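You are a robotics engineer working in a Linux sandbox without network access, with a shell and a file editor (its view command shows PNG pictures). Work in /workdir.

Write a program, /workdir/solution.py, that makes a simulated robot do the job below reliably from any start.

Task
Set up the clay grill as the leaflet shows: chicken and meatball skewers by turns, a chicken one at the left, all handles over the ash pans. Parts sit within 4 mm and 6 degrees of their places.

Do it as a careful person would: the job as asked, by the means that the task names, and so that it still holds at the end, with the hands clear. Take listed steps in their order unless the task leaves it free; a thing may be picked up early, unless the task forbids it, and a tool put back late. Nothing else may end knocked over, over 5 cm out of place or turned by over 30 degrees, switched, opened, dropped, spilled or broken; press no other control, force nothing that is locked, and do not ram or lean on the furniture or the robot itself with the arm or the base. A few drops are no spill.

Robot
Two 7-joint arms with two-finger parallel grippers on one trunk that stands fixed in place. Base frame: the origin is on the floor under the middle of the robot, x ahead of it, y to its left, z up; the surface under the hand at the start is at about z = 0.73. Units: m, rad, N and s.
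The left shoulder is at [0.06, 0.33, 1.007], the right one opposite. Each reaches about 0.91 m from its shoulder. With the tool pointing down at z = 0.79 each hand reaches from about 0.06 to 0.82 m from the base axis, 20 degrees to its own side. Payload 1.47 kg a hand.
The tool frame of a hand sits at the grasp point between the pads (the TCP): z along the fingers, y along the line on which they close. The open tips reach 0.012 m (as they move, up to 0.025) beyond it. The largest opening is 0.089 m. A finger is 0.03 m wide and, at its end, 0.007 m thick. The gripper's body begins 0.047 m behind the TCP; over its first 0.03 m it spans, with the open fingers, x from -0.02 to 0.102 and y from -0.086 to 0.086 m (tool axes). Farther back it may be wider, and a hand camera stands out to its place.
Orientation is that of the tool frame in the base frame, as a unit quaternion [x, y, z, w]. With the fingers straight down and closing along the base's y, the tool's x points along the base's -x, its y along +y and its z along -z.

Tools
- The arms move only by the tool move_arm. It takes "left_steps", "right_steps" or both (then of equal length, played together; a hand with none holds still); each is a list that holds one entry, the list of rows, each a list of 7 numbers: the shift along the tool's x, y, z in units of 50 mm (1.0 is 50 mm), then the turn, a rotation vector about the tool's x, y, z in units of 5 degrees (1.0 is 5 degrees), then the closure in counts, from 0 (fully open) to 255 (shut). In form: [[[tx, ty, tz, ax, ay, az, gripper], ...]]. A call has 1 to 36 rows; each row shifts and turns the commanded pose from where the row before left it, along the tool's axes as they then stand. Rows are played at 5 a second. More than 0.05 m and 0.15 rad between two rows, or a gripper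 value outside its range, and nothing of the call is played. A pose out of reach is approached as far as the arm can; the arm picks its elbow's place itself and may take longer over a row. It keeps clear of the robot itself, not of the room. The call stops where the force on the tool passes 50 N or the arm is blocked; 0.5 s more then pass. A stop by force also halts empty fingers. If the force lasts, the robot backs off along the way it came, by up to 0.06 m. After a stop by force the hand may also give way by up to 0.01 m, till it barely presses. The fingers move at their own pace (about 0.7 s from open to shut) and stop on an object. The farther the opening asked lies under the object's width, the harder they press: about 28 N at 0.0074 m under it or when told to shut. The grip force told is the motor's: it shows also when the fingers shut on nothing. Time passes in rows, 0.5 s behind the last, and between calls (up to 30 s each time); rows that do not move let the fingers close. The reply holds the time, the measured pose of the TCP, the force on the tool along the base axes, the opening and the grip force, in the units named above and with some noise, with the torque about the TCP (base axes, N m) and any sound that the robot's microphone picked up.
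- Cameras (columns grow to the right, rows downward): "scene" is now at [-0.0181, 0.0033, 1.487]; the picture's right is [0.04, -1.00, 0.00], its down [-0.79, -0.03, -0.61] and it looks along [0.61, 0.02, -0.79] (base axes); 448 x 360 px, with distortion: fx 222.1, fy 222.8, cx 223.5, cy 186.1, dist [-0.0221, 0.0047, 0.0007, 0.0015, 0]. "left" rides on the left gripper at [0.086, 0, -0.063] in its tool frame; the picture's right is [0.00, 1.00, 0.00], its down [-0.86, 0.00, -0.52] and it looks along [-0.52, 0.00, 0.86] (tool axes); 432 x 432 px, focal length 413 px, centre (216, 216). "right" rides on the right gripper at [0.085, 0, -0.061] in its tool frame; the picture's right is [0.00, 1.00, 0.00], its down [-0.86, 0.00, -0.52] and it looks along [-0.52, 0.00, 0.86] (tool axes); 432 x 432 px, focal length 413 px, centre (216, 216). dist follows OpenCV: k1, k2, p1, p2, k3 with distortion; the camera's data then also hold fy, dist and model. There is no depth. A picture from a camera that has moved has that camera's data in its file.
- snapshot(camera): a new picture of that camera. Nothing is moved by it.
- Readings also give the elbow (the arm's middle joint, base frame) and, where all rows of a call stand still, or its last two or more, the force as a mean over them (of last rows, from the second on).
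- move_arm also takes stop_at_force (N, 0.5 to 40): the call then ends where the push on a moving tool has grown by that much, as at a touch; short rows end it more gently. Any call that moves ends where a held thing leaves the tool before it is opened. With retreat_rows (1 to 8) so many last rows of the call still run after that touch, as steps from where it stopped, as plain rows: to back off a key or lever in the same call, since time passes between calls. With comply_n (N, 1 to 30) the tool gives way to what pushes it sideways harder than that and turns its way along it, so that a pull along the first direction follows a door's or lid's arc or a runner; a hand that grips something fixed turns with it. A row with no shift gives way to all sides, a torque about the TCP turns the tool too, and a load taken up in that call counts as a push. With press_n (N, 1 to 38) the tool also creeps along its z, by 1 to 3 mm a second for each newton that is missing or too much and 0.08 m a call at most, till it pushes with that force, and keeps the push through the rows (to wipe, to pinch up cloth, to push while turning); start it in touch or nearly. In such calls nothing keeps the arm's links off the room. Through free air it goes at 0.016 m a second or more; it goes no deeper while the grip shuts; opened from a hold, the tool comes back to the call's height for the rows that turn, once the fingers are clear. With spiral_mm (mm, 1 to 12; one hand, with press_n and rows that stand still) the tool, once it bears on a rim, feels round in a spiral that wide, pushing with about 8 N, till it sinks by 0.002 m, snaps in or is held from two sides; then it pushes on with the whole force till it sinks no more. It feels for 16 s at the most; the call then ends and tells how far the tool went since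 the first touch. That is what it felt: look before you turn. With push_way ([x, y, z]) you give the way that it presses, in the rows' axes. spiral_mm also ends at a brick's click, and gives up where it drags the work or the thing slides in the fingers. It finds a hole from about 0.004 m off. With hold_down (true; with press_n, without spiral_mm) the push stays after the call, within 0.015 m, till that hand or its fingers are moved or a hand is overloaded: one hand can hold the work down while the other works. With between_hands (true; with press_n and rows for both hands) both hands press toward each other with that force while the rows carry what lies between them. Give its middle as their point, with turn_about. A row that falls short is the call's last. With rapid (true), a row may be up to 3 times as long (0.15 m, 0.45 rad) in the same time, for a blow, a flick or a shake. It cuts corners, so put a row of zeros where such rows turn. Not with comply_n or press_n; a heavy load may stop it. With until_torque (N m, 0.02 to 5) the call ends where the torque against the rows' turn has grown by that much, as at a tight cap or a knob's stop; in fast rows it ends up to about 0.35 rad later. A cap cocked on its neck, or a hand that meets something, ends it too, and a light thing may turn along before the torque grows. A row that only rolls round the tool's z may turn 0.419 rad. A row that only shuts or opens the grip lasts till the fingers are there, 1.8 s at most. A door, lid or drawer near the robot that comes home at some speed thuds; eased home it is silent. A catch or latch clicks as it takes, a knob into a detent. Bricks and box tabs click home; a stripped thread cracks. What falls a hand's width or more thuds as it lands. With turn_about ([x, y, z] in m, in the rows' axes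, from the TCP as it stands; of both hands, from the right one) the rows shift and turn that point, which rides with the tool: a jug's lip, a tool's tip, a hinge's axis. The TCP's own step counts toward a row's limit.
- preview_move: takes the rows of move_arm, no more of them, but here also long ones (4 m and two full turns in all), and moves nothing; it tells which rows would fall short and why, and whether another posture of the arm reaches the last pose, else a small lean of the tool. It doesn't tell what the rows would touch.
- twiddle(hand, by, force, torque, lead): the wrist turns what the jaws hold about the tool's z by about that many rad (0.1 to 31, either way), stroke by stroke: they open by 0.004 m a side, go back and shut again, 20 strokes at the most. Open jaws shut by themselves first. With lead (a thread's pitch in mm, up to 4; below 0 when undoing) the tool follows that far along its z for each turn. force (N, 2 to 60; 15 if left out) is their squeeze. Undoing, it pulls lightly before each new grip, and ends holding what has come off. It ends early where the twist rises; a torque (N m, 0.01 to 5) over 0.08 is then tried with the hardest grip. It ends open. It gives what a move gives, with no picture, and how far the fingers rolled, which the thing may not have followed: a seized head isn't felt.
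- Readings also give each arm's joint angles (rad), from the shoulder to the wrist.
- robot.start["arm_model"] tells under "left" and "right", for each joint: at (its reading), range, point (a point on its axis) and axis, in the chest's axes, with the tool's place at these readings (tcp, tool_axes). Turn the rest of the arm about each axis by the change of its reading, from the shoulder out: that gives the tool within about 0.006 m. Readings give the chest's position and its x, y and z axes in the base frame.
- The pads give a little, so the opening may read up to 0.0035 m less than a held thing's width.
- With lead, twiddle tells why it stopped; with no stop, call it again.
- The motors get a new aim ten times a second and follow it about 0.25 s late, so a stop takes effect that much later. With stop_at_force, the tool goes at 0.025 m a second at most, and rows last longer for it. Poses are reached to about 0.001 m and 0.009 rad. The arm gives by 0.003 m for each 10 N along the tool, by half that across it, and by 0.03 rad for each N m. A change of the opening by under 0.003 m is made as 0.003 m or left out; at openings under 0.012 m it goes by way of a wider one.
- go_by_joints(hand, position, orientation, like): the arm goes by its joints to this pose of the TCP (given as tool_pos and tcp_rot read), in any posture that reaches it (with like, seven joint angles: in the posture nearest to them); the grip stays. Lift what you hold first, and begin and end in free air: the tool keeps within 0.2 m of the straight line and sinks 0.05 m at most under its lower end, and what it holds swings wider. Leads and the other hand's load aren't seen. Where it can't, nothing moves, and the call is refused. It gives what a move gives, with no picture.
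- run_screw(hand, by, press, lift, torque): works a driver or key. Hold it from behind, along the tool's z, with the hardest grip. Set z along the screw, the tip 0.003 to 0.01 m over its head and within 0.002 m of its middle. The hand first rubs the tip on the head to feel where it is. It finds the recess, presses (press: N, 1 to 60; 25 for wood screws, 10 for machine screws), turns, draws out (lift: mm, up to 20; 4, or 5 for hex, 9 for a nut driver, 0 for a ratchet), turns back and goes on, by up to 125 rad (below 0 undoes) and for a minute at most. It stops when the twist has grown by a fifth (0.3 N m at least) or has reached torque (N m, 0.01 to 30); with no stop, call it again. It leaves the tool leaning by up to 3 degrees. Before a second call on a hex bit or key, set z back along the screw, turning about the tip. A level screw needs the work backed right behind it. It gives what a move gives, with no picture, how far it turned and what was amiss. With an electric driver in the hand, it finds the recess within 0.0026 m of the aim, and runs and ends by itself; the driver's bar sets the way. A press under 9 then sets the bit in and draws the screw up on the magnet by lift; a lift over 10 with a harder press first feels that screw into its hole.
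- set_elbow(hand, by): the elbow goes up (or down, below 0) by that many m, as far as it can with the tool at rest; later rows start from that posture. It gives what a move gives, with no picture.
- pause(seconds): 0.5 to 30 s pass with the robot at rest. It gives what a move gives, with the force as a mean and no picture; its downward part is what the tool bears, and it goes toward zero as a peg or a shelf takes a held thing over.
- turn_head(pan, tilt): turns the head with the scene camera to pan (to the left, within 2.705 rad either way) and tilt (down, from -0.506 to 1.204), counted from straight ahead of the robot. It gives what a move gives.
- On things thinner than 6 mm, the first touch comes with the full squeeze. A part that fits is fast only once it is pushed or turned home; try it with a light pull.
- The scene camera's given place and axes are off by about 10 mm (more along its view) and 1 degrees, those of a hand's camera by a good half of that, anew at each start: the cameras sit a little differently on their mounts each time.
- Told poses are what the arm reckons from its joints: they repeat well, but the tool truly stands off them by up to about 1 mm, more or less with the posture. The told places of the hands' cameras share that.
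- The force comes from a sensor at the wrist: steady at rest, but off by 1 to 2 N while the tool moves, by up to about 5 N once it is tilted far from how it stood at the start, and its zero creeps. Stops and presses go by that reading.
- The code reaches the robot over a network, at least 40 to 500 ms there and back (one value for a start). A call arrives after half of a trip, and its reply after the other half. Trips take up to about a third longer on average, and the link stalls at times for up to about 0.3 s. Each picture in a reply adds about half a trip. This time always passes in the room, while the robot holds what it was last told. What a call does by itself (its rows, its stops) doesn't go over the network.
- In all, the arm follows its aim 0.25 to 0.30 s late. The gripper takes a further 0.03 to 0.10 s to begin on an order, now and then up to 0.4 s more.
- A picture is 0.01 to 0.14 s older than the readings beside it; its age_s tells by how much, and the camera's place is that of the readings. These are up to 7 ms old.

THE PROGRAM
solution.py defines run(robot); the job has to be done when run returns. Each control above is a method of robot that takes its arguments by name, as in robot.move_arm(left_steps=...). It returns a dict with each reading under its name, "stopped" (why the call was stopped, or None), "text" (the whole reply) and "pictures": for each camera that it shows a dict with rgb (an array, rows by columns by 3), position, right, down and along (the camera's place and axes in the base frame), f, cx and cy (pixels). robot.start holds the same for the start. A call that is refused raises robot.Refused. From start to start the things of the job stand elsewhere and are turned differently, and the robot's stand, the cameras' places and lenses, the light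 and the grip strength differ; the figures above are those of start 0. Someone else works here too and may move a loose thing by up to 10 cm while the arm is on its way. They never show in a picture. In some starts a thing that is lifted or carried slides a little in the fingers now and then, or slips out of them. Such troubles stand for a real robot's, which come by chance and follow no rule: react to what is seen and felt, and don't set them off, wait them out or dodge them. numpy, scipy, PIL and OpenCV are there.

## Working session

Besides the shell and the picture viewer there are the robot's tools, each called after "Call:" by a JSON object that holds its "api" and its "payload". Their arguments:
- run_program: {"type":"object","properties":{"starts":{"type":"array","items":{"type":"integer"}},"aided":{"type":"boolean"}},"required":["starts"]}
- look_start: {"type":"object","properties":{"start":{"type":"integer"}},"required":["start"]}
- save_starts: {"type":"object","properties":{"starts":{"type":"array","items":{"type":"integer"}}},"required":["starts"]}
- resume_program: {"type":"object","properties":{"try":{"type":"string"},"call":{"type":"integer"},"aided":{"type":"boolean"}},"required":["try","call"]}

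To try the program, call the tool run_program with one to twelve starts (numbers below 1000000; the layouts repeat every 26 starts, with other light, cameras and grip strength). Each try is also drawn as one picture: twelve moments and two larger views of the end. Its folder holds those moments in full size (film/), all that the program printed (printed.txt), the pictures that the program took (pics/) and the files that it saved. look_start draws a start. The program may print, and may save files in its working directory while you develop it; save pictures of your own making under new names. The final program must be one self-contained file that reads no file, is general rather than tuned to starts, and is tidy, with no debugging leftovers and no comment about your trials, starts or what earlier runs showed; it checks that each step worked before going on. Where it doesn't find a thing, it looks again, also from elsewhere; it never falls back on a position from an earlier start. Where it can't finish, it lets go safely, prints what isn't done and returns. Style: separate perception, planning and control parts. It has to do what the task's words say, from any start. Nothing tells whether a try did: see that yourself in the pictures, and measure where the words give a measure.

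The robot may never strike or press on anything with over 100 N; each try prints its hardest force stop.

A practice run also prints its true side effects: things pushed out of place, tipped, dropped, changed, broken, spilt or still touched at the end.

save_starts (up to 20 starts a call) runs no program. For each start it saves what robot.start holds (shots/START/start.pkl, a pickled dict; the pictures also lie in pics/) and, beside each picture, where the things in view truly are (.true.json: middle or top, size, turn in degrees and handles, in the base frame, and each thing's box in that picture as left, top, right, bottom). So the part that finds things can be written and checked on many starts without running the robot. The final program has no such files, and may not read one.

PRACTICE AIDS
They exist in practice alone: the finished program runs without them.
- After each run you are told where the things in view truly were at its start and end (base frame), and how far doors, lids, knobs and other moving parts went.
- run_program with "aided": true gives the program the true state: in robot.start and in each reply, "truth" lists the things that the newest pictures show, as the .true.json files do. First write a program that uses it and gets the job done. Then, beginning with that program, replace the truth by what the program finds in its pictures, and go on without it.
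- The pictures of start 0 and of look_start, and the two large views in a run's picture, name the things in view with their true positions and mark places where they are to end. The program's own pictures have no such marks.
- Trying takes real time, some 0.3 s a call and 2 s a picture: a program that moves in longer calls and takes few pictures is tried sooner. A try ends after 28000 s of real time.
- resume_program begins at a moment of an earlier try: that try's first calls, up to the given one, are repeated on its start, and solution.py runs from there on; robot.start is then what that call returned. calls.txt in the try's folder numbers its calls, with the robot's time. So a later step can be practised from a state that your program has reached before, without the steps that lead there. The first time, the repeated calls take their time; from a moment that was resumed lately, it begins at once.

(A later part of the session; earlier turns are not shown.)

```bash
cd /workdir; cat src/f_scout.py src/g_job.py
```

```text
# ------------------------------------------------------------------------------------------------
# Looking round
# ------------------------------------------------------------------------------------------------

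FIXTURES = ((LEAFLET, 1), (BOARD, 2), (CARTON, 1))
PARTS = ((PAN, 2), (GRATE, 2), (COAL, 6), (RAIL, 2), (CHICKEN, 3), (MEATBALLS, 3))
FIRST_SPOTS = ((500, 420), (800, 420), (790, 130), (500, 130))
MORE_SPOTS = ((420, 540), (660, 560), (850, 520), (840, 280), (650, 280), (640, 20), (420, 20), (420, 280))
SURVEY_HEIGHT = 420.0
CAMERA_PLUMB = 31.0
FLAT_PLAY = (3, 3, 0, 0, 0, 2)
SEAT_PLAY = {PAN: (4, 0.7, 0, 0, 0, 0.3), RAIL: (1, 1.5, 3, 1.2, 0, 0.3)}


class Scout:
    """Looks with the hand cameras and keeps the list of things up to date.

    arm is the working arm. lost holds, for each shape, the last thing that was gone from its place.
    """

    def __init__(self, robot):
        self.things, self.lost = [], {}
        self.arms = [Arm(robot, side, self.things) for side in ("left", "right")]
        self.arm = None
        self.grill = None

    def call(self, arm):
        """Makes that arm the working one; the other goes out of the way. A cramped posture is set right."""
        if self.arm and (arm is not self.arm or self.arm.cramped):
            self.arm.park()
        self.arm = arm

    def look_at(self, point, distances, stances):
        arm = self.arm
        tool = arm.planner.viewpoint(arm.camera, np.array(point), distances, stances)
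        if tool is None:
            return None
        try:
            arm.open_fully()
            arm.travel(tool)
        except Trouble as trouble:
            print(f"One view is left out: {trouble}")
            return None
        return arm.look()

    def sweep(self, arm, spots):
        """Views of these spots of the table from above."""
        self.call(arm)
        heights, stances = (SURVEY_HEIGHT, SURVEY_HEIGHT + 50), [(0, -CAMERA_PLUMB, 0), (0, -45, 0)]
        return [view for view in (self.look_at([x, y, TABLE_Z], heights, stances) for x, y in spots) if view]

    def arms_in_turn(self):
        return sorted(self.arms, key=lambda arm: arm is not self.arm)

    def halves(self, spots):
        """For each arm, the spots on its side of the table."""
        return [(arm, [(x, arm.sign * y) for x, y in spots]) for arm in self.arms_in_turn()]

    def take_stock(self):
        for arm in self.arms:
            arm.take_rest_posture()
        for spots in (FIRST_SPOTS, MORE_SPOTS, FIRST_SPOTS):
            views = [view for half in self.halves(spots) for view in self.sweep(*half)]
            if self.set_up_cameras(views):
                self.find_things(views)
                self.search(self.halves(MORE_SPOTS) + self.halves(FIRST_SPOTS), self.missing, views)
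                return
        raise GiveUp("the cameras do not make out the grill")

    def set_up_cameras(self, views):
        """Finds the grill, and learns from it where the cameras truly sit; true if that worked."""
        self.things[:] = find(GRILL, views, 1, [])
        if not self.things:
            return False
        self.grill = self.things[0]
        self.things += find(LEAFLET, views, 1, self.things)
        if not all(self.set_up_camera(arm) for arm in self.arms_in_turn()):
            return False
        del self.things[1:]
        return True

    def set_up_camera(self, arm):
        self.call(arm)
        point = carry(self.grill.pose, UP * 100)
        views = []
        for distance in (240, 280):
            views.append(self.look_at(point, (distance + 60, distance + 90), [(0, -40, 0)]))
            for lean, yaw in ((15, 80), (12, 0), (15, -80)):
                views.append(self.look_at(point, (distance, distance + 30), [arm.planner.leaning(point, lean, yaw)]))
            fit = calibrate(arm.camera, [view for view in views if view], self.grill.pose)
            if fit and fit.fair:
                self.grill.pose = fit.pose
                return True
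        return False

    def count(self, shape):
        return sum(thing.shape is shape for thing in self.things)

    def missing(self):
        return [shape for shape, count in PARTS if self.count(shape) < count]

    def loose(self, shape):
        return [thing for thing in self.things if thing.shape is shape and not thing.seat]

    def around(self, thing):
        return [other for other in self.things if other is not thing and norm(other.middle - thing.middle) < 350]

    def on_grill(self, thing):
        x, y, z = carry(inv(self.grill.pose), thing.middle)
        return z > 30 and abs(x) < 90 and abs(y) < 160

    def lies_right(self, thing):
        """Whether the thing is at the height of what is under it, as far as that is known."""
        boards = [board for board in self.things if board.shape is BOARD]
        if thing.shape is BOARD or len(boards) < 2:
            return True
        inside = min(BOARD.solid.distance(carry(inv(b.pose), thing.middle[None]) * [1, 1, 0] + UP)[0] for b in boards)
        return (inside < 0) == (thing.pose[2, 3] > TABLE_Z + 1)

    def find_things(self, views):
        for shape, count in FIXTURES + PARTS:
            for level in (BOARD_Z, TABLE_Z) if shape in SKEWERS else (TABLE_Z, BOARD_Z):
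                if self.count(shape) < count:
                    found = find(shape, views, count - self.count(shape), self.things, level)
                    self.things += filter(self.lies_right, found)

    def check(self, thing, views):
        return locate(thing.shape, thing.pose, views, (1, 1, 0, 0, 0, 0.5), self.around(thing))

    def forget(self, thing):
        if thing in self.things:
            self.things.remove(thing)
            self.lost[thing.shape] = thing

    def forget_moved(self, views, least_match=0.3):
        """Drops the loose things that the views do not show in their places."""
        for thing in [thing for thing in self.things if thing.top < TABLE_Z + 40]:
            fit = self.check(thing, views)
            in_view = fit.points > 0.3 * len(thing.shape.points)
            if in_view and fit.match < (0.3 if thing.shape is BOARD else least_match):
                self.forget(thing)

    def search(self, sweeps, wanted, views=(), at_least=0):
        """Takes one sweep after the other, that many at least, as long as wanted() names a shape."""
        for done, sweep in enumerate(sweeps):
            if done >= at_least and not wanted():
                return
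            views = [*views, *self.sweep(*sweep)]
            self.forget_moved(views)
            self.find_things(views)
        if wanted():
            raise GiveUp(f"one {wanted()[0].name} is not to be found")

    def look_round(self, shape, place, thorough):
        """Looks for a lost thing near that place, however it may lie."""
        x, y = min(place[0], 820), place[1]
        self.call(min(self.arms, key=lambda arm: norm(arm.planner.shoulder - place) - 150 * (arm is self.arm)))
        views = self.sweep(self.arm, [(x, y)])
        levels = () if thorough else (TABLE_Z, BOARD_Z)
        flat = (thing for level in levels for thing in find(shape, views, 1, self.things, level))
        found = next((thing for thing in flat if self.lies_right(thing) and self.check(thing, views).firm), None)
        if not found:
            for lean in (18, -18):
                stances = [(lean, -50, 0), (lean, -25, 0), (lean, -60, 0)]
                views += filter(None, [self.look_at([x, y, TABLE_Z + 50], (370, 420), stances)])
            self.forget_moved(views, 0.55)
            found = hunt(shape, views, self.things)
        if found:
            self.things.append(found)
            self.forget_moved(views)
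        self.find_things(views)

    def seek(self, part, thorough):
        """Finds a part anew, looking first where it was and then at the grill; returns it as it now lies."""
        self.forget(part)
        known = self.loose(part.shape)

        def wanted():
            fresh = [thing for thing in self.loose(part.shape) if thing not in known]
            return [] if fresh else [shape for shape in self.missing() if shape is part.shape]

        for place in (part.middle, self.grill.middle):
            if wanted():
                self.look_round(part.shape, place, thorough)
        self.search(self.halves(FIRST_SPOTS) + self.halves(MORE_SPOTS), wanted, at_least=2 if thorough else 0)
        return min(self.loose(part.shape), key=lambda thing: (thing in known, norm(thing.middle - part.middle)))

    def move_grill(self, pose):
        change = pose @ inv(self.grill.pose)
        for thing in [thing for thing in self.things if self.on_grill(thing)]:
            thing.pose = change @ thing.pose

    def inspect(self, swing=0):
        """Looks at the whole grill and takes its place anew, as this arm reckons it; returns the view."""
        for found_anew in (False, True):
            stances = [stance_of(self.grill.pose @ turn(z=swing) @ turn(y=-tilt) @ POINT_DOWN)[3:] for tilt in (48, 40)]
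            view = self.look_at(carry(self.grill.pose, np.array([-22, 0, 100])), (330, 370), stances)
            if view:
                seated = [thing for thing in self.things if thing.seat]
                fit = locate(GRILL, self.grill.pose, [view], (2, 2, 0, 0, 0, 0.4), seated)
                if fit.firm or (fit.fair and found_anew):
                    self.move_grill(fit.pose)
                    return view
            x, y, _ = self.grill.middle
            for grill in find(GRILL, self.sweep(self.arm, [(x - 60, y), (x + 60, y)]), 1, []):
                self.move_grill(grill.pose)
        raise GiveUp("the grill is not to be found")

    def sight(self, part, seat, views):
        """Takes the part's pose from the views, if they show it in or near that seat."""
        seat = seat.moved(self.grill.pose)
        place, others = seat.nearest(part.pose), self.around(part)
        guesses = ((place, SEAT_PLAY.get(part.shape, FLAT_PLAY)), (place, (5, 5, 5, 6, 6, 6)),
                   (part.pose, (5, 5, 5, 6, 6, 6)), (place, (14, 14, 10, 12, 12, 15)))
        for guess, spread in guesses:
            fit = locate(part.shape, guess, views, spread, others)
            seen = Thing(part.shape, fit.pose)
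            rivals = [other for other in others if other.shape is part.shape] if seat.holds(seen) else others
            clash = any(overlap(seen, other) for other in rivals)
            if fit.firm and not clash and opaque(part.shape, fit, views, others):
                part.pose = fit.pose
                return True
        return False


# ------------------------------------------------------------------------------------------------
# The job
# ------------------------------------------------------------------------------------------------

LOOK_HEIGHT = 45.0
GRIP_PLAYS = ((1.5, 0.5, 1.5, 0.3, 2, 0.3), (8, 0.5, 8, 0.3, 12, 0.3), (3, 1, 3, 4, 4, 4))
MOST_TRIES = 14
MOST_REPAIRS = 6


class Job:
    """Brings the parts to their seats one by one. troubles counts what went wrong at the present seat."""

    def __init__(self, robot):
        self.scout = Scout(robot)
        self.pending = leaflet_steps()
        self.troubles = 0
        self.origin = None
        self.refused = robot.Refused

    @property
    def arm(self):
        return self.scout.arm

    @property
    def wary(self):
        """A fit that is only fair counts as a trouble, until fresh looks have not made it better."""
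        return self.troubles < 2

    def plan(self, part, seat):
        """The arm and the transfer that bring the part to its seat, or else nearer to it; or None."""
        arms, grill = self.scout.arms, self.scout.grill.pose
        seat, planners = seat.moved(grill), [arm.planner for arm in arms]
        stops = [perch.moved(grill) for perch in perches() if part.shape is RAIL and not upright(part.pose)]
        for direct in (True, False):
            options = [(arm, arm.planner.transfer(part, seat) if direct
                        else arm.planner.staging(part, seat, planners, stops)) for arm in arms]
            options = [(arm, transfer, direct) for arm, transfer in options if transfer]
            if options:
                return min(options, key=lambda option: option[1].cost - 0.7 * (option[0] is self.arm))
        return None

    def candidates(self, seat):
        """The loose parts for that seat: first those on the grill, then from its side of the table inward."""
        scout = self.scout
        place = carry(scout.grill.pose @ seat.pose, seat.shape.middle)
        side = 0 if seat.shape in SKEWERS else np.sign(seat.pose[1, 3])

        def merit(thing):
            aside, distance = thing.middle[1] - scout.grill.middle[1], norm(thing.middle - place)
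            if scout.on_grill(thing):
                return 2000 - distance
            return (side * aside if side else abs(aside)) - distance / 100

        return sorted(scout.loose(seat.shape), key=merit, reverse=True)

    def choose(self, favourite, seat):
        """That part or else another one for which there is a plan, and the plan."""
        for part in dict.fromkeys([favourite, *self.candidates(seat)]):
            plan = self.plan(part, seat)
            if plan:
                return part, plan
        return favourite, None

    def shove(self, part):
        """Slides a part that cannot be taken where it lies into the open: from behind, or else from on top."""
        for on_top, arm in product((False, True), self.scout.arms_in_turn()):
            way = None if self.scout.on_grill(part) else arm.planner.shove(part, on_top)
            if way:
                start, end = way
                self.scout.call(arm)
                arm.grip(0)
                arm.travel(shift(z=LOOK_HEIGHT) @ start)
                touched = arm.feel([shift(z=5) @ start, shift(z=-12 if on_top else 0) @ start], 5)
                if on_top and touched:
                    arm.drag((end - start)[:3, 3])
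                elif not (on_top or touched):
                    arm.feel([between(start, end, 0.9), end], 6)
                part.pose = shift(*(arm.pose - start)[:2, 3]) @ part.pose
                arm.glide([shift(z=LOOK_HEIGHT) @ between(arm.aim, start, 0.05)], 0.5)
                return
        raise GiveUp(f"there is no way to take hold of the {part.shape.name}")

    def pick(self, part, pickup, lift):
        """Takes hold of the part and lifts it; false if it lies so far off that the grasp needs a new plan."""
        arm, on_grill = self.arm, self.scout.on_grill(part)
        arm.asked = pickup.opening
        planned = part.pose @ pickup.approach
        arm.travel(shift(*lift) @ planned)
        spread = (4, 4, 0, 0, 0, 2) if part.flat else (2, 2, 1.5, 1.5, 1.5, 1.5)
        fit = locate(part.shape, part.pose, [arm.look()], spread, self.scout.around(part))
        if fit.firm or (fit.fair and not self.wary):
            part.pose = fit.pose
        elif not on_grill:
            raise Trouble("it is not where it was")
        tool = part.pose @ pickup.approach
        if way_length(planned, tool, 3, 2) > 1:
            return False
        out = lift / norm(lift)
        arm.glide([shift(*32 * out) @ tool])
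        arm.feel([shift(*5 * out) @ tool, tool], 5)
        arrived = way_length(arm.pose, tool, 2.5, 2) <= 1
        error = step_of(inv(tool) @ arm.pose) * [1, 0, 1, 0, 1, 0]
        if arrived:
            arm.grip(0)
        if not (arrived and pickup.width - 5.5 < arm.opening < pickup.opening - 4):
            arm.grip(pickup.opening)
            arm.glide([shift(*lift) @ tool])
            raise Trouble("the fingers did not get hold of it" if arrived else "the fingers met something on their way")
        arm.load, arm.load_pose, arm.load_width = part, inv(pickup.hold @ pose_of(error)), arm.opening
        aside = np.zeros(3) if on_grill else arm.planner.sidestep(part, arm.pose, arm.load_width)
        self.origin = shift(*aside) @ arm.pose if part.flat else None
        steps = [aside + 6 * UP, aside + lift] if aside.any() else [lift]
        arm.glide([shift(*step) @ arm.aim for step in steps], 0.3)
        return True

    def take_aim(self, goal):
        """Finds how the load lies in the fingers; returns the goal as the same view shows the grill."""
        arm, scout = self.arm, self.scout
        part, view = arm.load, arm.look()
        guess, fingers = view.tool @ arm.load_pose, view.tool @ shift(z=15)
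        fits = [locate(part.shape, guess, [view], GRIP_PLAYS[0], frame=fingers)]
        if not fits[0].firm or fits[0].match < 0.7:
            fits += [locate(part.shape, guess, [view], spread, frame=fingers) for spread in GRIP_PLAYS[1:]]
        fit = max(fits, key=lambda fit: (fit.firm, fit.match))
        if fit.firm:
            arm.load_pose = inv(view.tool) @ fit.pose
        elif self.wary:
            raise Trouble("it does not lie in the fingers as it should")
        part.pose = view.tool @ arm.load_pose
        blinds = [part] + [thing for thing in scout.things if thing.seat]
        fit = locate(GRILL, scout.grill.pose, [view], (1.2, 1.2, 0, 0, 0, 0.15), blinds)
        if fit.firm:
            return goal.moved(fit.pose @ inv(scout.grill.pose))
        if fit.points > 2 * FEW_POINTS and min(fit.match, fit.weakest) < 0.35 and self.wary:
            raise Trouble("the grill is not where it was")
        return goal

    def put(self, goal):
        """Brings the load to the goal by feel and lets go of it there."""
        arm, on_grill = self.arm, self.scout.on_grill(Thing(goal.shape, goal.pose))
        depth = norm(goal.way_out)
        out = goal.way_out / depth
        for _ in range(3):
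            arm.travel(goal.way[0] @ inv(arm.load_pose))
            aimed = self.take_aim(goal) if on_grill else goal
            *way, home = (pose @ inv(arm.load_pose) for pose in aimed.way)
            arm.glide([way[1]], 0.5)
            arm.feel([*way[2:], shift(*-goal.overshoot * out) @ home], goal.push)
            if (arm.pose - home)[:3, 3] @ out < goal.slack and way_length(arm.pose, home, 20, 10) < 1:
                arm.release(out * min(depth, 62))
                return
            arm.glide([shift(*out * ((way[0] - arm.pose)[:3, 3] @ out)) @ arm.aim], 0.4)
        raise Trouble("it does not go in")

    def set_down(self):
        """Puts the load back where it lay on the table, or else on a free spot."""
        arm, origin, self.origin = self.arm, self.origin, None
        if origin is not None:
            goal = table_seat(arm.load.shape, origin @ arm.load_pose)
        else:
            goal = arm.planner.free_spot(arm.load, arm.load_pose, arm.load_width)
        if goal is None:
            raise GiveUp("there is no free spot on the table")
        self.put(goal)

    def move(self, part, seat, arm, transfer, direct):
        """Carries out a plan; true if the part was let go of in its seat."""
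        self.scout.call(arm)
        lift = seat.moved(self.scout.grill.pose).way_out if self.scout.on_grill(part) else UP * LOOK_HEIGHT
        tool = part.pose @ transfer.pickup.approach
        try:
            if not self.pick(part, transfer.pickup, lift):
                return False
            self.put(transfer.goal)
        except Trouble:
            arm.planner.misses.append(tool)
            raise
        return direct

    def relocate(self, part, seat):
        """Finds the grill and the part anew; returns the part as it now lies, and the views of the grill."""
        scout = self.scout
        if not self.wary:
            self.arm.park()
        views = [scout.inspect()]
        if scout.on_grill(part):
            if scout.sight(part, seat, views):
                return part, views
            views.append(scout.inspect(swing=-30 * self.arm.sign))
            if scout.sight(part, seat, views):
                return part, views
        return scout.seek(part, thorough=not self.wary), views

    def install(self, seat):
        """Brings a part to the seat; returns the views that show it there."""
        self.troubles = 0
        lost = seat.shape in self.scout.missing()
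        part = self.scout.lost[seat.shape] if lost else self.candidates(seat)[0]
        # A rail's notches repeat, so a close look cannot tell whether it was shifted lengthwise.
        unsure = lost or self.scout.on_grill(part) or part.shape is RAIL
        for _ in range(MOST_TRIES):
            try:
                if self.arm.load:
                    self.set_down()
                if unsure:
                    part, views = self.relocate(part, seat)
                    if seat.moved(self.scout.grill.pose).holds(part):
                        part.seat = seat
                        return views
                part, plan = self.choose(part, seat)
                if plan:
                    unsure = self.move(part, seat, *plan)
                else:
                    self.shove(part)
                    unsure = True
            except Trouble as trouble:
                print(f"{seat.name}: {trouble}")
                self.troubles += 1
                unsure = True
        raise GiveUp(f"the {seat.name} does not go into its place")

    def disturbed(self, shape, views):
        """Frees and returns the seats of that shape's layer whose parts the views no longer show in them."""
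        scout, seats = self.scout, []
        layer = SKEWERS if shape in SKEWERS else (shape,)
        for part in [thing for thing in scout.things if thing.seat and thing.shape in layer]:
            if not (scout.sight(part, part.seat, views) and part.seat.moved(scout.grill.pose).holds(part)):
                seats.append(part.seat)
                part.seat = None
        return seats

    def clear_hands(self):
        arm = self.arm
        if arm.load:
            try:
                self.set_down()
            except (Trouble, GiveUp):
                if arm.load:
                    arm.feel([shift(z=TABLE_Z - (arm.pose @ arm.load_pose)[2, 3]) @ arm.aim], 4)
                    arm.release(UP * LOOK_HEIGHT)
        arm.park()

    def run(self):
        try:
            self.scout.take_stock()
            for _ in range(len(self.pending) + MOST_REPAIRS):
                if self.pending:
                    views = self.install(self.pending[0])
                    self.pending[:1] = self.disturbed(self.pending[0].shape, views)
        except (GiveUp, Trouble, self.refused) as reason:
            print(f"Stopped: {reason}.")
        try:
            if self.arm:
                self.clear_hands()
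        except (Trouble, self.refused) as reason:
            print(f"The hands may not be clear: {reason}.")
        print(f"Not done: {', '.join(seat.name for seat in self.pending)}." if self.pending else "The grill is set up.")


def run(robot):
    Job(robot).run()
```

```bash
cd /workdir; cat src/c_perception.py src/e_control.py
```

```text
# ------------------------------------------------------------------------------------------------
# Perception
# ------------------------------------------------------------------------------------------------

EDGE_BINS = 8
FAINT_EDGE = 0.045
FEW_POINTS = 30


def soft(value, start, end):
    """Rises from 0 at start to 1 at end."""
    return np.clip((value - start) / (end - start), 0, 1)


def on_edge(misses, strengths):
    return (np.abs(misses) < 1.2) & (strengths > FAINT_EDGE)


def picture_pose(picture):
    pose = shift(*np.array(picture["position"]) * 1000)
    axes = np.array([picture["right"], picture["down"], picture["along"]]).T
    pose[:3, :3] = Rotation.from_matrix(axes).as_matrix()
    return pose


class Camera:
    """A hand camera. mount is its told place in the tool frame, error leads on to its true place."""

    def __init__(self, picture, tool):
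        self.mount = inv(tool) @ picture_pose(picture)
        self.error = np.eye(4)
        self.calibrated = False


class View:
    """One picture of a hand camera, taken with the tool at rest at that position."""

    def __init__(self, picture, camera, position, opening):
        self.camera, self.opening = camera, opening
        self.tool = picture_pose(picture) @ inv(camera.mount)
        self.tool[:3, 3] = position
        self.told = self.tool @ camera.mount
        self.focal = picture["f"]
        self.centre = np.array([picture["cx"], picture["cy"]]) - 0.5
        self.image = cv2.GaussianBlur(np.asarray(picture["rgb"], np.float32), (0, 0), 0.7)
        self.size = np.array(self.image.shape[1::-1])
        self._masks = {}

    @property
    def eye(self):
        return self.told @ self.camera.error

    def project(self, points):
        eye = self.eye
        local = (points - eye[:3, 3]) @ eye[:3, :3]
        return local[..., :2] / np.maximum(local[..., 2:], 1.0) * self.focal + self.centre

    def shows(self, pixels):
        """Which of these pixels lie in the picture and not on the fingers."""
        margin = 7 if self.camera.calibrated else 25
        if margin not in self._masks:
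            mask = np.zeros(self.image.shape[:2], np.uint8)
            for body in finger_bodies(self.opening):
                outline = cv2.convexHull(self.project(carry(self.tool, body)).round().astype(np.int32))
                cv2.fillConvexPoly(mask, outline, 1)
            mask = cv2.dilate(mask, np.ones((2 * margin + 1,) * 2, np.uint8))
            self._masks[margin] = np.pad(mask[4:-4, 4:-4] == 0, 4)
        column, row = np.moveaxis(np.clip(pixels + 0.5, 0, self.size - 1).astype(int), -1, 0)
        return self._masks[margin][row, column]

    @cached_property
    def colours(self):
        """For each colour name, how well each pixel has it. The table, the least red thing, is the reference."""
        logs = np.log(self.image + 4)
        red, blue, light = logs[..., 0] - logs[..., 1], logs[..., 2] - logs[..., 1], logs.mean(2)
        lit = light > np.median(light) - 0.5
        table = lit & (red < np.percentile(red[lit], 4) + 0.09)
        red, blue, light = (value - np.median(value[table]) for value in (red, blue, light))
        grey = soft(red, 0.03, 0.09) * soft(blue, 0.04, 0.12)
        tan = soft(red, 0.12, 0.19) * soft(blue, 0.16, 0.10)
        return {"black": soft(light, -0.25, -0.5) * grey,
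                "steel": grey * soft(red, 0.26, 0.2) * soft(light, -0.45, -0.25),
                "knob": soft(red, 0.18, 0.3) * soft(light, -0.3, -0.6),
                "wood": tan * soft(red, 0.34, 0.29) * soft(light, 0.1, 0.3) * soft(blue, -0.2, -0.12),
                "tan": tan * soft(light, -0.45, -0.25),
                "meat": soft(red, 0.4, 0.52),
                "leek": soft(red, 0.18, 0.1) * soft(blue, -0.08, -0.17)}

    @cached_property
    def edge_distances(self):
        """For each direction, how far each pixel is from an edge that runs in it."""
        logs = np.log(cv2.GaussianBlur(self.image, (0, 0), 0.7) + 20)
        along_x, along_y = (cv2.Sobel(logs, cv2.CV_32F, *order) / 4 for order in ((1, 0), (0, 1)))
        strongest = (along_x ** 2 + along_y ** 2).argmax(2)[..., None]
        along_x, along_y = (np.take_along_axis(g, strongest, 2)[..., 0] for g in (along_x, along_y))
        edges = cv2.Canny((along_x * 1000).astype(np.int16), (along_y * 1000).astype(np.int16),
                          700 * FAINT_EDGE, 1400 * FAINT_EDGE, L2gradient=True) > 0
        direction = np.arctan2(along_y, along_x)
        maps = []
        for angle in np.arange(EDGE_BINS) * np.pi / EDGE_BINS:
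            wanted = edges & (np.abs(np.cos(direction - angle)) > 0.93)
            maps.append(cv2.distanceTransform(np.uint8(~wanted), cv2.DIST_L2, 3).clip(0, 255).astype(np.uint8))
        return np.array(maps)

    def outline(self, shape, pose, others):
        """The shape's edge points that this view should show, and their normals in the picture."""
        points = carry(pose, shape.points)
        pixels = self.project(points)
        along = self.project(points + shape.directions @ pose[:3, :3].T) - pixels
        length = norm(along, axis=1)
        scale = self.focal / norm(points - self.eye[:3, 3], axis=1)
        seen = np.flatnonzero(self.shows(pixels) & (length > 0.3 * scale))
        for solid, place, swell in [(shape.solid, pose, -0.15)] + [(t.shape.solid, t.pose, 0.0) for t in others]:
            back = inv(place)
            seen = seen[~solid.hides(carry(back, points[seen]), carry(back, self.eye[:3, 3]), swell)]
        return shape.points[seen], along[seen, ::-1] * [1, -1] / length[seen, None]

    def nearest_edges(self, pixels, normals, reach):
        """How far along its normal the best edge is from each pixel, and how strong it is."""
        offsets = np.arange(-np.ceil(reach) - 2, np.ceil(reach) + 2.1, 0.5)
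        line = pixels[:, None] + offsets[:, None] * normals[:, None]
        tangents = normals[:, None, ::-1] * [1, -1]
        profile = np.mean([cv2.remap(self.image, (line + side * tangents).astype(np.float32), None, cv2.INTER_LINEAR,
                                     borderMode=cv2.BORDER_REPLICATE) for side in (-2, -1, 0, 1, 2)], axis=0)
        slope = np.sqrt(((profile[:, 4:] - profile[:, :-4]) ** 2).mean(2)) / (profile.mean((1, 2))[:, None] + 20)
        before, here, after = slope[:, :-2], slope[:, 1:-1], slope[:, 2:]
        offsets = offsets[3:-3]
        merit = np.where((here >= before) & (here > after), np.sqrt(here) * np.exp(-0.5 * (offsets / reach) ** 2), 0)
        rows, best = np.arange(len(pixels)), merit.argmax(1)
        before, here, after = before[rows, best], here[rows, best], after[rows, best]
        fine = 0.25 * (before - after) / np.minimum(before - 2 * here + after, -1e-9)
        return offsets[best] + fine.clip(-0.5, 0.5), np.where(merit[rows, best] > 0, here, 0)


@dataclass
class Fit:
    """A pose found in pictures.

    match is the share of its edge points that lie on an edge. weakest is that share among the
    points that fix it in one direction: it is low for a long thing that lies off lengthwise.
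    """
    pose: np.ndarray
    match: float
    weakest: float
    points: int

    @property
    def fair(self):
        return self.match > 0.5

    @property
    def firm(self):
        return self.fair and self.weakest > 0.45 and self.points >= FEW_POINTS


def search_pose(shape, frame, guess, spread, views, others):
    """A rough search round the guess, by steps in the given frame; returns the best step."""
    targets = []
    for view in views:
        points, normals = view.outline(shape, guess, others)
        keep = np.unique(np.linspace(0, len(points) - 1, min(len(points), 150)).astype(int))
        bins = np.round(np.arctan2(normals[keep, 1], normals[keep, 0]) / np.pi * EDGE_BINS).astype(int) % EDGE_BINS
        targets.append((view, carry(inv(frame) @ guess, points[keep]), bins))
    random = np.random.default_rng(0)
    best = np.zeros((1, 6))
    for scatter, cap, keep in ((1.0, 8, 30), (0.35, 6, 15), (0.15, 4, 6), (0.06, 3, 1)):
        steps = np.vstack([best, np.resize(best, (700, 6)) + random.normal(size=(700, 6)) * spread * scatter])
        moves = frame @ pose_of(steps)
        cost, count = np.zeros(len(steps)), 1
        for view, points, bins in targets:
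            pixels = view.project(points @ moves[:, :3, :3].transpose(0, 2, 1) + moves[:, None, :3, 3])
            column, row = np.moveaxis(np.clip(pixels + 0.5, 0, view.size - 1).astype(int), -1, 0)
            distances = np.minimum(view.edge_distances[bins, row, column], cap) / cap
            cost += np.where(view.shows(pixels), distances, 0.7).sum(1)
            count += len(points)
        cost = cost / count + 0.004 * ((steps / np.maximum(spread, 1e-6)) ** 2).sum(1)
        best = steps[cost.argsort()[:keep]]
    return best[0]


def locate(shape, guess, views, spread, others=(), frame=None):
    """Fits the shape's edges to the views.

    spread tells how far off the guess may be: three shifts and three turns in the given frame,
    by default the guess's own axes at the shape's middle. others may hide parts of it.
    """
    frame = guess @ shift(*shape.middle) if frame is None else frame
    spread, local = np.array(spread, float), inv(frame) @ guess
    step = search_pose(shape, frame, guess, spread, views, others)
    free = np.flatnonzero(spread)
    nudges = np.eye(6)[free] * 0.01
    for reach in (4, 3, 2, 1.5, 1.5):
        poses = frame @ pose_of(np.vstack([step, step + nudges])) @ local
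        slopes, misses, strengths = [], [], []
        for view in views:
            points, normals = view.outline(shape, poses[0], others)
            if len(points):
                pixels = np.array([view.project(carry(pose, points)) for pose in poses])
                miss, strength = view.nearest_edges(pixels[0], normals, reach)
                slopes.append(((pixels[1:] - pixels[0]) * normals).sum(2).T / 0.01)
                misses.append(miss)
                strengths.append(strength)
        if not slopes:
            return Fit(guess, 0.0, 0.0, 0)
        slopes, misses, strengths = map(np.concatenate, (slopes, misses, strengths))
        trust = soft(strengths, 0.4 * FAINT_EDGE, 4 * FAINT_EDGE) / 2
        change, prior = np.zeros(len(free)), spread[free] ** -2.0
        for _ in range(5):
            weights = trust / (1 + ((misses - slopes @ change) / (reach / 3)) ** 2)
            change = np.linalg.solve(slopes.T * weights @ slopes + np.diag(prior),
                                     slopes.T * weights @ misses - prior * step[free])
        step[free] += change
    hits = on_edge(misses - slopes @ change, strengths)
    leverage = slopes[:, (free < 3) & (spread[free] >= 1)] ** 2
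    weakest = 1 - (~hits @ leverage / (leverage.sum(0) + leverage.max(initial=1e-9))).max(initial=0)
    return Fit(frame @ pose_of(step) @ local, hits.mean(), weakest, len(hits))


def calibrate(camera, views, grill):
    """Finds the camera's true place on the hand from views of the grill; returns the grill's fit."""
    rim = shift(z=100)
    for spread in ((6, 6, 4, 0.6, 0.6, 1.0), (1, 1, 1, 0.3, 0.3, 0.3)):
        fits = [(view, locate(GRILL, grill, [view], spread)) for view in views]
        sightings = [(view.told, inv(view.eye) @ fit.pose @ rim) for view, fit in fits if fit.match > 0.35]
        if len(sightings) < 3:
            return None

        def misfit(unknown):
            error, back = pose_of(unknown[:6]), inv(shift(*unknown[6:9]) @ turn(z=unknown[9]) @ rim)
            gaps = [step_of(back @ told @ error @ seen) / [0.4, 0.4, 0.5, 0.2, 0.2, 0.1] for told, seen in sightings]
            return np.r_[np.ravel(gaps), unknown[:6] / [5, 5, 5, 0.6, 0.6, 0.6], unknown[8] - TABLE_Z]

        start = np.r_[step_of(camera.error), grill[:3, 3], yaw_of(grill)]
        unknown = least_squares(misfit, start, loss="soft_l1", f_scale=2.0).x
        camera.error, grill = pose_of(unknown[:6]), shift(*unknown[6:9]) @ turn(z=unknown[9])
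        camera.calibrated = True
    return locate(GRILL, grill, views, (0.5, 0.5, 0.5, 0, 0, 0.2))


class TopView:
    """The views' colours as seen straight from above, on a level plane."""
    CELL = 3.0
    LOW, HIGH = np.array([240.0, -720.0]), np.array([1080.0, 780.0])

    def __init__(self, views, height, others=()):
        xs, ys = (np.arange(low, high, self.CELL) for low, high in zip(self.LOW, self.HIGH))
        points = np.dstack([*np.meshgrid(xs, ys), np.full((len(ys), len(xs)), height)])
        nearest = np.full(points.shape[:2], np.inf)
        self.colours = {}
        for view in views:
            pixels = view.project(points)
            slant = np.where(view.shows(pixels), norm(points[..., :2] - view.eye[:2, 3], axis=2), np.inf)
            for thing in others:
                outline = cv2.convexHull(view.project(thing.corners).astype(np.int32))
                cover = cv2.fillConvexPoly(np.zeros(view.image.shape[:2], np.uint8), outline, 1)
                slant[cv2.remap(cover, pixels.astype(np.float32), None, cv2.INTER_NEAREST) > 0] = np.inf
            better = slant < nearest
            nearest[better] = slant[better]
            for name, image in view.colours.items():
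                seen = cv2.remap(image.astype(np.float32), pixels.astype(np.float32), None, cv2.INTER_LINEAR)
                self.colours[name] = np.where(better, seen, self.colours.get(name, np.float32(0)))

    def candidates(self, shape, count):
        """The places (x, y, yaw, score) where the shape's marks fit best."""
        if not self.colours:
            return []
        reach = max(norm(box(xs, ys, 0), axis=1).max() for _, _, xs, ys in shape.marks)
        half = int(reach / self.CELL) + 2
        stencils = {}
        for colour, weight, xs, ys in shape.marks:
            (x0, y0, _), (x1, y1, _) = box(xs, ys, 0)[[0, -1]] / self.CELL
            cells = np.arange(-half, half + 1)
            cover = np.outer(*(soft(cells - low, -0.5, 0.5) * soft(high - cells, -0.5, 0.5)
                               for low, high in ((y0, y1), (x0, x1))))
            stencils[colour] = stencils.get(colour, 0) + weight * cover / cover.sum()
        yaws = np.arange(-shape.yaw_span / 2, shape.yaw_span / 2, np.clip(360 / reach, 2.5, 10))
        best = best_yaw = None
        for yaw in yaws:
            spin = cv2.getRotationMatrix2D((half, half), -yaw, 1)
            score = sum(cv2.filter2D(self.colours[colour], -1, cv2.warpAffine(stencil, spin, stencil.shape),
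                                     borderType=cv2.BORDER_CONSTANT) for colour, stencil in stencils.items())
            best_yaw = np.full(score.shape, yaw) if best is None else np.where(score > best, yaw, best_yaw)
            best = score if best is None else np.maximum(score, best)
        found = []
        for _ in range(count):
            row, column = np.unravel_index(best.argmax(), best.shape)
            found.append((*(self.LOW + self.CELL * np.array([column, row])), best_yaw[row, column], best[row, column]))
            cv2.circle(best, (int(column), int(row)), 8, -1, -1)
        return found


def overlap(one, other):
    """Whether two things would take up the same room."""
    points = carry(inv(other.pose) @ one.pose, one.shape.solid.inner_points)
    same_kind = one.shape is other.shape and norm(one.middle - other.middle) < 20
    return same_kind or other.shape.solid.gap_to(points, 0) < -1.5


def opaque(shape, fit, views, others):
    """Whether the fit hides what lies behind it. One that has merely caught on the others' edges does not."""
    back, shown = inv(fit.pose), []
    for view, other in product(views, others):
        eye = carry(back, view.eye[:3, 3])
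        if shape.solid.hides(carry(back @ other.pose, other.shape.points), eye, -1.5).any():
            points, normals = view.outline(other.shape, other.pose, [t for t in others if t is not other])
            hidden = shape.solid.hides(carry(back @ other.pose, points), eye, -1.5)
            if hidden.any():
                pixels = view.project(carry(other.pose, points[hidden]))
                shown += list(on_edge(*view.nearest_edges(pixels, normals[hidden], 1.5)))
    return len(shown) < 8 or np.mean(shown) < fit.match - 0.15


def find(shape, views, count, known, level=TABLE_Z):
    """Up to count things of that shape which lie at that level and are not among the known ones."""
    higher = [thing for thing in known if thing.top > level + 2]
    tall = [thing for thing in higher if thing.top > level + 40]
    top = TopView(views, level + shape.height, higher)
    fits = []
    for x, y, yaw, score in top.candidates(shape, count + 3):
        if score > 0.25:
            near = sorted(views, key=lambda view: norm(view.eye[:2, 3] - [x, y]))[:4]
            wide = max(1, shape.radius / 70)
            for rest in filter(upright, shape.rests):
                guess = shift(x, y, level) @ turn(z=yaw) @ rest
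                fit = locate(shape, guess, near, (4 * wide, 4 * wide, 0, 0, 0, 6 / wide), tall, frame=guess)
                fits.append((fit.match + score, fit))
    found = []
    for _, fit in sorted(fits, key=lambda pair: -pair[0]):
        thing = Thing(shape, fit.pose)
        if len(found) < count and fit.match > 0.3 and not any(overlap(thing, t) for t in known + found):
            found.append(thing)
    return found


def hunt(shape, views, known):
    """A thing of that shape that may lie anyhow: tipped over, askew or on top of others; or None."""
    twins = [thing for thing in known if thing.shape is shape]
    best, most = None, 0
    for level in TABLE_Z + np.linspace(0, GRILL.solid.high[2], 5):
        for x, y, yaw, _ in TopView(views, level + shape.height, twins).candidates(shape, 3):
            for rest in shape.rests:
                guess = shift(x, y, level) @ turn(z=yaw) @ rest
                fit = locate(shape, guess, views, (10, 10, 10, 10, 10, 10), known)
                thing, merit = Thing(shape, fit.pose), fit.points * (fit.match - 0.4)
                clash = any(overlap(thing, other) for other in known)
                if fit.firm and merit > most and not clash and opaque(shape, fit, views, known):
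                    best, most = thing, merit
    return best


# ------------------------------------------------------------------------------------------------
# Control
# ------------------------------------------------------------------------------------------------

ROWS_PER_CALL = 36
DRAG_DEPTH, DRAG_FORCE = 4.0, 22.0
REST_JOINTS = [0.2, -0.4, -0.4, 2.2, -0.15, 1.3, -0.25]
ROLL_LIMITS = [2.5, 2.6, 1.6, 2.4]
FREE_AIR_Z = 950.0


class Trouble(Exception):
    """A step went wrong and can be tried anew."""


class GiveUp(Exception):
    """The job cannot be finished."""


def eased(length):
    """Shares of a way that is so many full rows long, starting and ending gently."""
    count = int(np.ceil(length)) + 2
    speed = np.minimum(np.minimum(np.arange(count), np.arange(count)[::-1]) + 0.5, 2)
    return np.cumsum(speed) / speed.sum()


class Arm:
    """One arm with its hand and camera. aim is the commanded pose, pose the measured one."""

    def __init__(self, robot, side, things):
        self.robot, self.side = robot, side
        self.sign = 1 if side == "left" else -1
        start = robot.start
        self._read(start)
        self.aim, self.asked = self.pose, self.opening
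        self.camera = Camera(start["pictures"][side], self.pose)
        shoulder = np.array(start["arm_model"][side]["point"][0]) @ start["chest axes"] + start["chest position"]
        self.planner = Planner(shoulder * 1000, things)
        self.rest = shift(380, self.sign * 420, 1040) @ POINT_DOWN
        self.load = self.load_pose = self.load_width = None

    def _read(self, reply):
        self.pose = shift(*np.array(reply[f"{self.side}_tool_pos"]) * 1000)
        self.pose[:3, :3] = Rotation.from_quat(reply[f"{self.side}_tcp_rot"]).as_matrix()
        self.opening = reply[f"{self.side}_gripper_width"] * 1000
        self.force = np.array(reply[f"{self.side}_ft_force"])
        self.joints = np.array(reply[f"{self.side}_joint angles"])

    @property
    def cramped(self):
        """Whether the wrist is bent backward or a rolling joint has drifted toward its end."""
        return self.joints[5] < 0 or (np.abs(self.joints[::2]) > ROLL_LIMITS).any()

    def play(self, poses, **options):
        """Moves through the poses, one a row; returns why the arm stopped early, or None."""
        closure = float(np.clip(255 * (1 - self.asked / FULL_OPENING), 0, 255))
        for first in range(0, len(poses), ROWS_PER_CALL):
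            rows = []
            for pose in poses[first:first + ROWS_PER_CALL]:
                rows.append([*map(float, step_of(inv(self.aim) @ pose) / [50, 50, 50, 5, 5, 5]), closure])
                self.aim = pose
            reply = self.robot.move_arm(**{f"{self.side}_steps": [rows]}, **options)
            self._read(reply)
            lag = step_of(inv(self.aim) @ self.pose)
            fell_short = norm(lag[:3]) > 15 or norm(lag[3:]) > 7
            if reply["stopped"] or fell_short:
                self.aim = self.pose
            if self.load and self.opening < self.load_width - 7:
                self.load.pose, self.load = self.pose @ self.load_pose, None
                raise Trouble("it slipped out of the fingers")
            if reply["stopped"]:
                return reply["stopped"]
            if fell_short:
                raise Trouble("the arm cannot follow its way")
        return None

    def glide(self, corners, pace=1.0):
        """Moves through free air, straight from corner to corner."""
        calls, last = [[]], self.aim
        for corner in corners:
            length = way_length(last, corner, 42 * pace, 6.5 * pace)
            if length > 0.002:
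                poses = self.planner.line(last, corner, eased(length)) if length > 0.35 else [corner]
                if calls[-1] and len(calls[-1]) + len(poses) > ROWS_PER_CALL:
                    calls.append([])
                calls[-1] += poses
                last = corner
        for poses in calls:
            stop = self.play(poses)
            if stop:
                raise Trouble(f"the arm was stopped: {stop}")
        self.aim = between(self.aim, self.pose, 0.6)

    def travel(self, goal):
        opening = self.load_width if self.load else max(self.opening, self.asked)
        self.glide(self.planner.route(self.aim, goal, opening, self.load, self.load_pose), 0.8 if self.load else 1.0)

    def feel(self, corners, force):
        """Moves slowly from corner to corner, the last stretch most gently; true if it met that force.

        No row is shorter than 2.4 mm: the arm leaves out steps of less than a millimetre a tick.
        """
        poses, last = [], self.aim
        for corner in corners:
            if corner is corners[-1]:
                count = max(1, int(way_length(last, corner, 2.4, 1.0)))
            else:
                count = int(np.ceil(way_length(last, corner, 5.0, 2.5)))
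            poses += [between(last, corner, (i + 1) / count) for i in range(count)]
            last = corner
        return self.play(poses, stop_at_force=force) is not None

    def drag(self, way):
        """Draws along by that shift what the fingertips touch; the give of the arm presses them on it."""
        pressed = shift(z=-DRAG_DEPTH) @ self.aim
        self.feel([pressed, shift(*way) @ pressed], DRAG_FORCE)
        self.aim = self.pose

    def grip(self, opening):
        self.asked = opening
        self.play([self.aim])

    def open_fully(self):
        """Rises until there is room for the open hand; the fingers open with the next move."""
        if self.asked < FULL_OPENING:
            above = [self.planner.in_reach(shift(z=height) @ self.aim, 0.3) for height in range(0, 175, 25)]
            self.glide([next((tool for tool in above if self.planner.room(tool, FULL_OPENING, 3) >= 3), above[-1])])
            self.asked = FULL_OPENING

    def release(self, way_out):
        """Lets go of the load where it is and draws back by that shift."""
        self.load.pose, self.load = self.pose @ self.load_pose, None
        self.grip(max(self.load_width, self.opening) + RELEASE_PLAY + 1)
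        self.glide([shift(*way_out) @ self.aim], 0.4)

    def look(self):
        self._read(self.robot.pause(seconds=0.5))
        picture = self.robot.snapshot(camera=self.side)["pictures"][self.side]
        view = View(picture, self.camera, self.pose[:3, 3], self.opening)
        self.pose = view.tool
        self.aim = between(self.aim, self.pose, 0.8)
        return view

    def take_rest_posture(self):
        """Turns the wrist so that the camera is on the far side, where the joints have most room."""
        for _ in range(2):
            try:
                self._read(self.robot.go_by_joints(hand=self.side, position=(self.rest[:3, 3] / 1000).tolist(),
                                                   orientation=[1, 0, 0, 0], like=REST_JOINTS))
                self.aim = self.pose
                return
            except self.robot.Refused:
                self.glide([shift(*(self.rest - self.aim)[:3, 3]) @ self.aim])

    def park(self):
        if way_length(self.aim, self.rest, 10, 3) > 1:
            self.open_fully()
            try:
                self.travel(self.rest)
            except Trouble:
                if self.pose[2, 3] < FREE_AIR_Z:
                    raise
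            if np.abs(self.joints - REST_JOINTS).max() > 0.5:
                self.take_rest_posture()
```

```bash
cd /workdir; cat dev/trace.py | head -120; ls runs | tail -30; ls runs/026_start76 | head -30; grep -n -i calib runs/026_start76/log.txt | head
```

```text
# ---- practice-only tracing
import os, time, pickle, traceback, functools, json
np.set_printoptions(linewidth=220, formatter={'float': lambda x: f'{x:.1f}'})
START = int(os.getcwd().split('start')[-1].split('_')[0]) if 'start' in os.getcwd() else -1
_log = open('log.txt', 'w', buffering=1)
S = dict(t=0.0, n=0, v=0, truth=None, views={}, wall=time.time())
def L(*a): print(f"[{S['n']:3d} {S['t']:6.1f}]", *a, file=_log)
class Spy:
    def __init__(s, r): s._r = r; s.start = r.start; s.Refused = r.Refused
    def __getattr__(s, name):
        f = getattr(s._r, name)
        def g(**k):
            r = f(**k); S['n'] += 1; S['t'] = r.get('time', S['t'])
            if r.get('truth'): S['truth'] = r['truth']
            if name == 'snapshot': S['pic'] = r['pictures'][k['camera']]
            elif name == 'move_arm':
                a = 'left' if 'left_steps' in k else 'right'; rows = k[a + '_steps'][0]
                o = {q: v for q, v in k.items() if 'steps' not in q}
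                L(f"    mv {a[0]} n={len(rows)} {' '.join(f'{q[:4]}{v}' for q, v in o.items())} p={np.array(r[a+'_tool_pos'])*1e3} F={r[a+'_ft_force']} M={r[a+'_moment']} w={r[a+'_gripper_width']*1e3:.1f}/{r[a+'_grasp_force']}", ('STOP ' + r['stopped'].replace('the force on the tool changed by as much as was asked', 'touch')[8:]) if r['stopped'] else '',
                  *[l for l in r['text'].split('\n') if l and not l.startswith(('left_', 'right_', 'time', 'chest', 'head', 'left joints', 'right joints', 'stopped in row'))])
            elif name != 'pause': L('   ', name, r['stopped'] or '')
            return r
        return g
def wrap(owner, name, after=None, before=None):
    f = owner[name] if isinstance(owner, dict) else getattr(owner, name)
    @functools.wraps(f)
    def g(*a, **k):
        if before: before(*a, **k)
        t = time.process_time(); r = f(*a, **k); S['dt'] = time.process_time() - t
        if after: after(r, *a, **k)
        return r
    owner.__setitem__(name, g) if isinstance(owner, dict) else setattr(owner, name, g)
def _look(v, arm):
    S['v'] += 1; v.id = S['v']
    p = dict(S['pic']); rgb = p.pop('rgb')
    cv2.imwrite(f'v{v.id:03d}.png', np.ascontiguousarray(rgb[:, :, ::-1]))
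    pickle.dump(dict(pic=p, side=arm.side, mount=arm.camera.mount, error=arm.camera.error, pos=arm.pose[:3, 3], opening=arm.opening, truth=S['truth'],
                     things=[(t.shape.name, t.pose, bool(t.seat)) for t in arm.planner.things], fits=[]), open(f'v{v.id:03d}.pkl', 'wb'))
    L(f'  view {v.id} {arm.side[0]}', stance_of(v.tool), 'aimerr', (arm.pose - arm.aim)[:3, 3], 'J', *(f'{j:.2f}' for j in arm.joints))
wrap(Arm, 'look', _look)
def _loc(fit, shape, guess, views, spread, others=(), frame=None):
    if len(views) == 1 and hasattr(views[0], 'id') and S.get('on') and not S.get('seek') and not S.get('quiet'):
        fr = guess @ shift(*shape.middle) if frame is None else frame
        L(f'  fit {shape.name} v{views[0].id} match={fit.match:.2f}/{fit.weakest:.2f}/{fit.points} step={step_of(inv(fr) @ fit.pose @ inv(guess) @ fr)} at={step_of(fit.pose)}')
        f = f'v{views[0].id:03d}.pkl'; d = pickle.load(open(f, 'rb'))
        d['fits'].append(dict(shape=shape.name, guess=guess, pose=fit.pose, spread=spread, frame=frame, others=[(t.shape.name, t.pose) for t in others])); pickle.dump(d, open(f, 'wb'))
wrap(globals(), 'locate', _loc)
wrap(globals(), 'calibrate', lambda fit, cam, *a: L('calibrated', step_of(cam.error), fit and (step_of(fit.pose), fit.match)))
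def _stock(r, job):
    S['on'] = True
    for t in job.things: L('  thing', t.shape.name, step_of(t.pose))
    pickle.dump([(t.shape.name, t.pose) for t in job.things], open('world.pkl', 'wb'))
wrap(Scout, 'take_stock', _stock)
wrap(Job, 'install', before=lambda job, seat, *a: L('INSTALL', seat.name, f"wall {time.time()-S['wall']:.0f}"))
wrap(Job, 'plan', lambda r, job, part, *a: L('  plan', f"{S['dt']:.1f}s", step_of(part.pose), r and (r[0].side, 'direct' if r[2] else 'stage', f'cost {r[1].cost:.1f} w {r[1].pickup.width} open {r[1].pickup.opening:.0f}', stance_of(part.pose @ r[1].pickup.approach), stance_of(r[1].goal.pose @ r[1].pickup.hold))))
wrap(Planner, 'shove', lambda r, pl, t, top: L("PRINT shove", top, f"{S['dt']:.0f}s", r and (stance_of(r[0]), r[1][:2, 3])))
wrap(Job, 'pick', before=lambda job, part, p, *a: L('  PICK', stance_of(part.pose @ p.approach)))
wrap(Job, 'put', before=lambda job, g, *a: L('  PUT', step_of(g.pose)))
wrap(Scout, 'seek', before=lambda job, part, *a, **k: L('  SEEK', part.middle, k))
def _sight(r, sc, part, seat, views):
    S['quiet'] = False
    m = shift(*part.shape.middle); off = step_of(inv(seat.moved(sc.grill.pose).nearest(part.pose) @ m) @ part.pose @ m)
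    if not r or not part.seat or not seat.moved(sc.grill.pose).holds(part): L('  CHECK', seat.name, 'seen' if r else 'UNSEEN', off)
def _sight0(sc, part, *a): S['quiet'] = bool(part.seat)
wrap(Scout, 'sight', _sight, _sight0)
wrap(Arm, 'feel', lambda r, arm, c, *a: L('      felt', 'TOUCH' if r else '', (arm.pose - c[-1])[:3, 3], step_of(arm.pose @ inv(c[-1]))[3:], 'F', arm.force))
wrap(Planner, 'route', lambda r, *a: S['dt'] > 1.5 and L(f"  route {S['dt']:.1f}s"))
_print = print
def print(*a, **k):
    if 'file' not in k: L('PRINT', *a)
    _print(*a, **k)
_run = run
def run(robot):
    try: _run(Spy(robot))
    except Exception:
        L(traceback.format_exc()); _print(traceback.format_exc()[-700:])
    _print(f"sim {S['t']:.0f}s calls {S['n']} views {S['v']} wall {time.time()-S['wall']:.0f}s")

def _seek0(job, *a, **k): S['seek'] = True; S['had'] = list(job.things)
def _seek1(r, job, *a, **k):
    S['seek'] = False
    L('  FOUND', [(t.shape.name, step_of(t.pose)) for t in job.things if t not in S['had']], 'dropped', [t.shape.name for t in S['had'] if t not in job.things])
wrap(Scout, 'seek', _seek1, _seek0)
def _hunt(r, shape, views, known):
    L('  HUNT', shape.name, [v.id for v in views], f"{S['dt']:.0f}s", r and (r.middle, f'yaw {r.yaw:.0f} up', r.pose[2, :3] * 10, f'bottom {r.bottom:.1f}'))
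    pickle.dump(dict(shape=shape.name, ids=[v.id for v in views], known=[(t.shape.name, t.pose) for t in known], pose=r and r.pose), open(f'hunt{views[0].id:03d}.pkl', 'wb'))
wrap(globals(), 'hunt', _hunt)
023_start21
023_start22
023_start23
023_start24
024_start39
024_start40
024_start41
024_start42
024_start43
024_start44
024_start45
024_start46
024_start47
024_start48
024_start49
024_start50
025_start39
025_start90
026_start65
026_start66
026_start67
026_start68
026_start69
026_start70
026_start71
026_start72
026_start73
026_start74
026_start75
026_start76
calls.txt
film
film.png
log.txt
pics
printed.txt
solution.py
v001.pkl
v001.png
v002.pkl
v002.png
v003.pkl
v003.png
v004.pkl
v004.png
v005.pkl
v005.png
v006.pkl
v006.png
v007.pkl
v007.png
v008.pkl
v008.png
v009.pkl
v009.png
v010.pkl
v010.png
v011.pkl
v011.png
v012.pkl
29:[ 40   60.7] calibrated [1.8 -5.2 3.4 -0.5 0.5 -0.0] (array([622.0, 32.6, 731.8, 0.0, 0.0, 2.1]), np.float64(0.922585794094174))
40:[ 54   86.1] calibrated [1.6 -4.4 -1.9 -0.3 0.4 0.2] (array([622.3, 30.3, 729.4, 0.0, 0.0, 1.8]), np.float64(0.9076506955177743))
```

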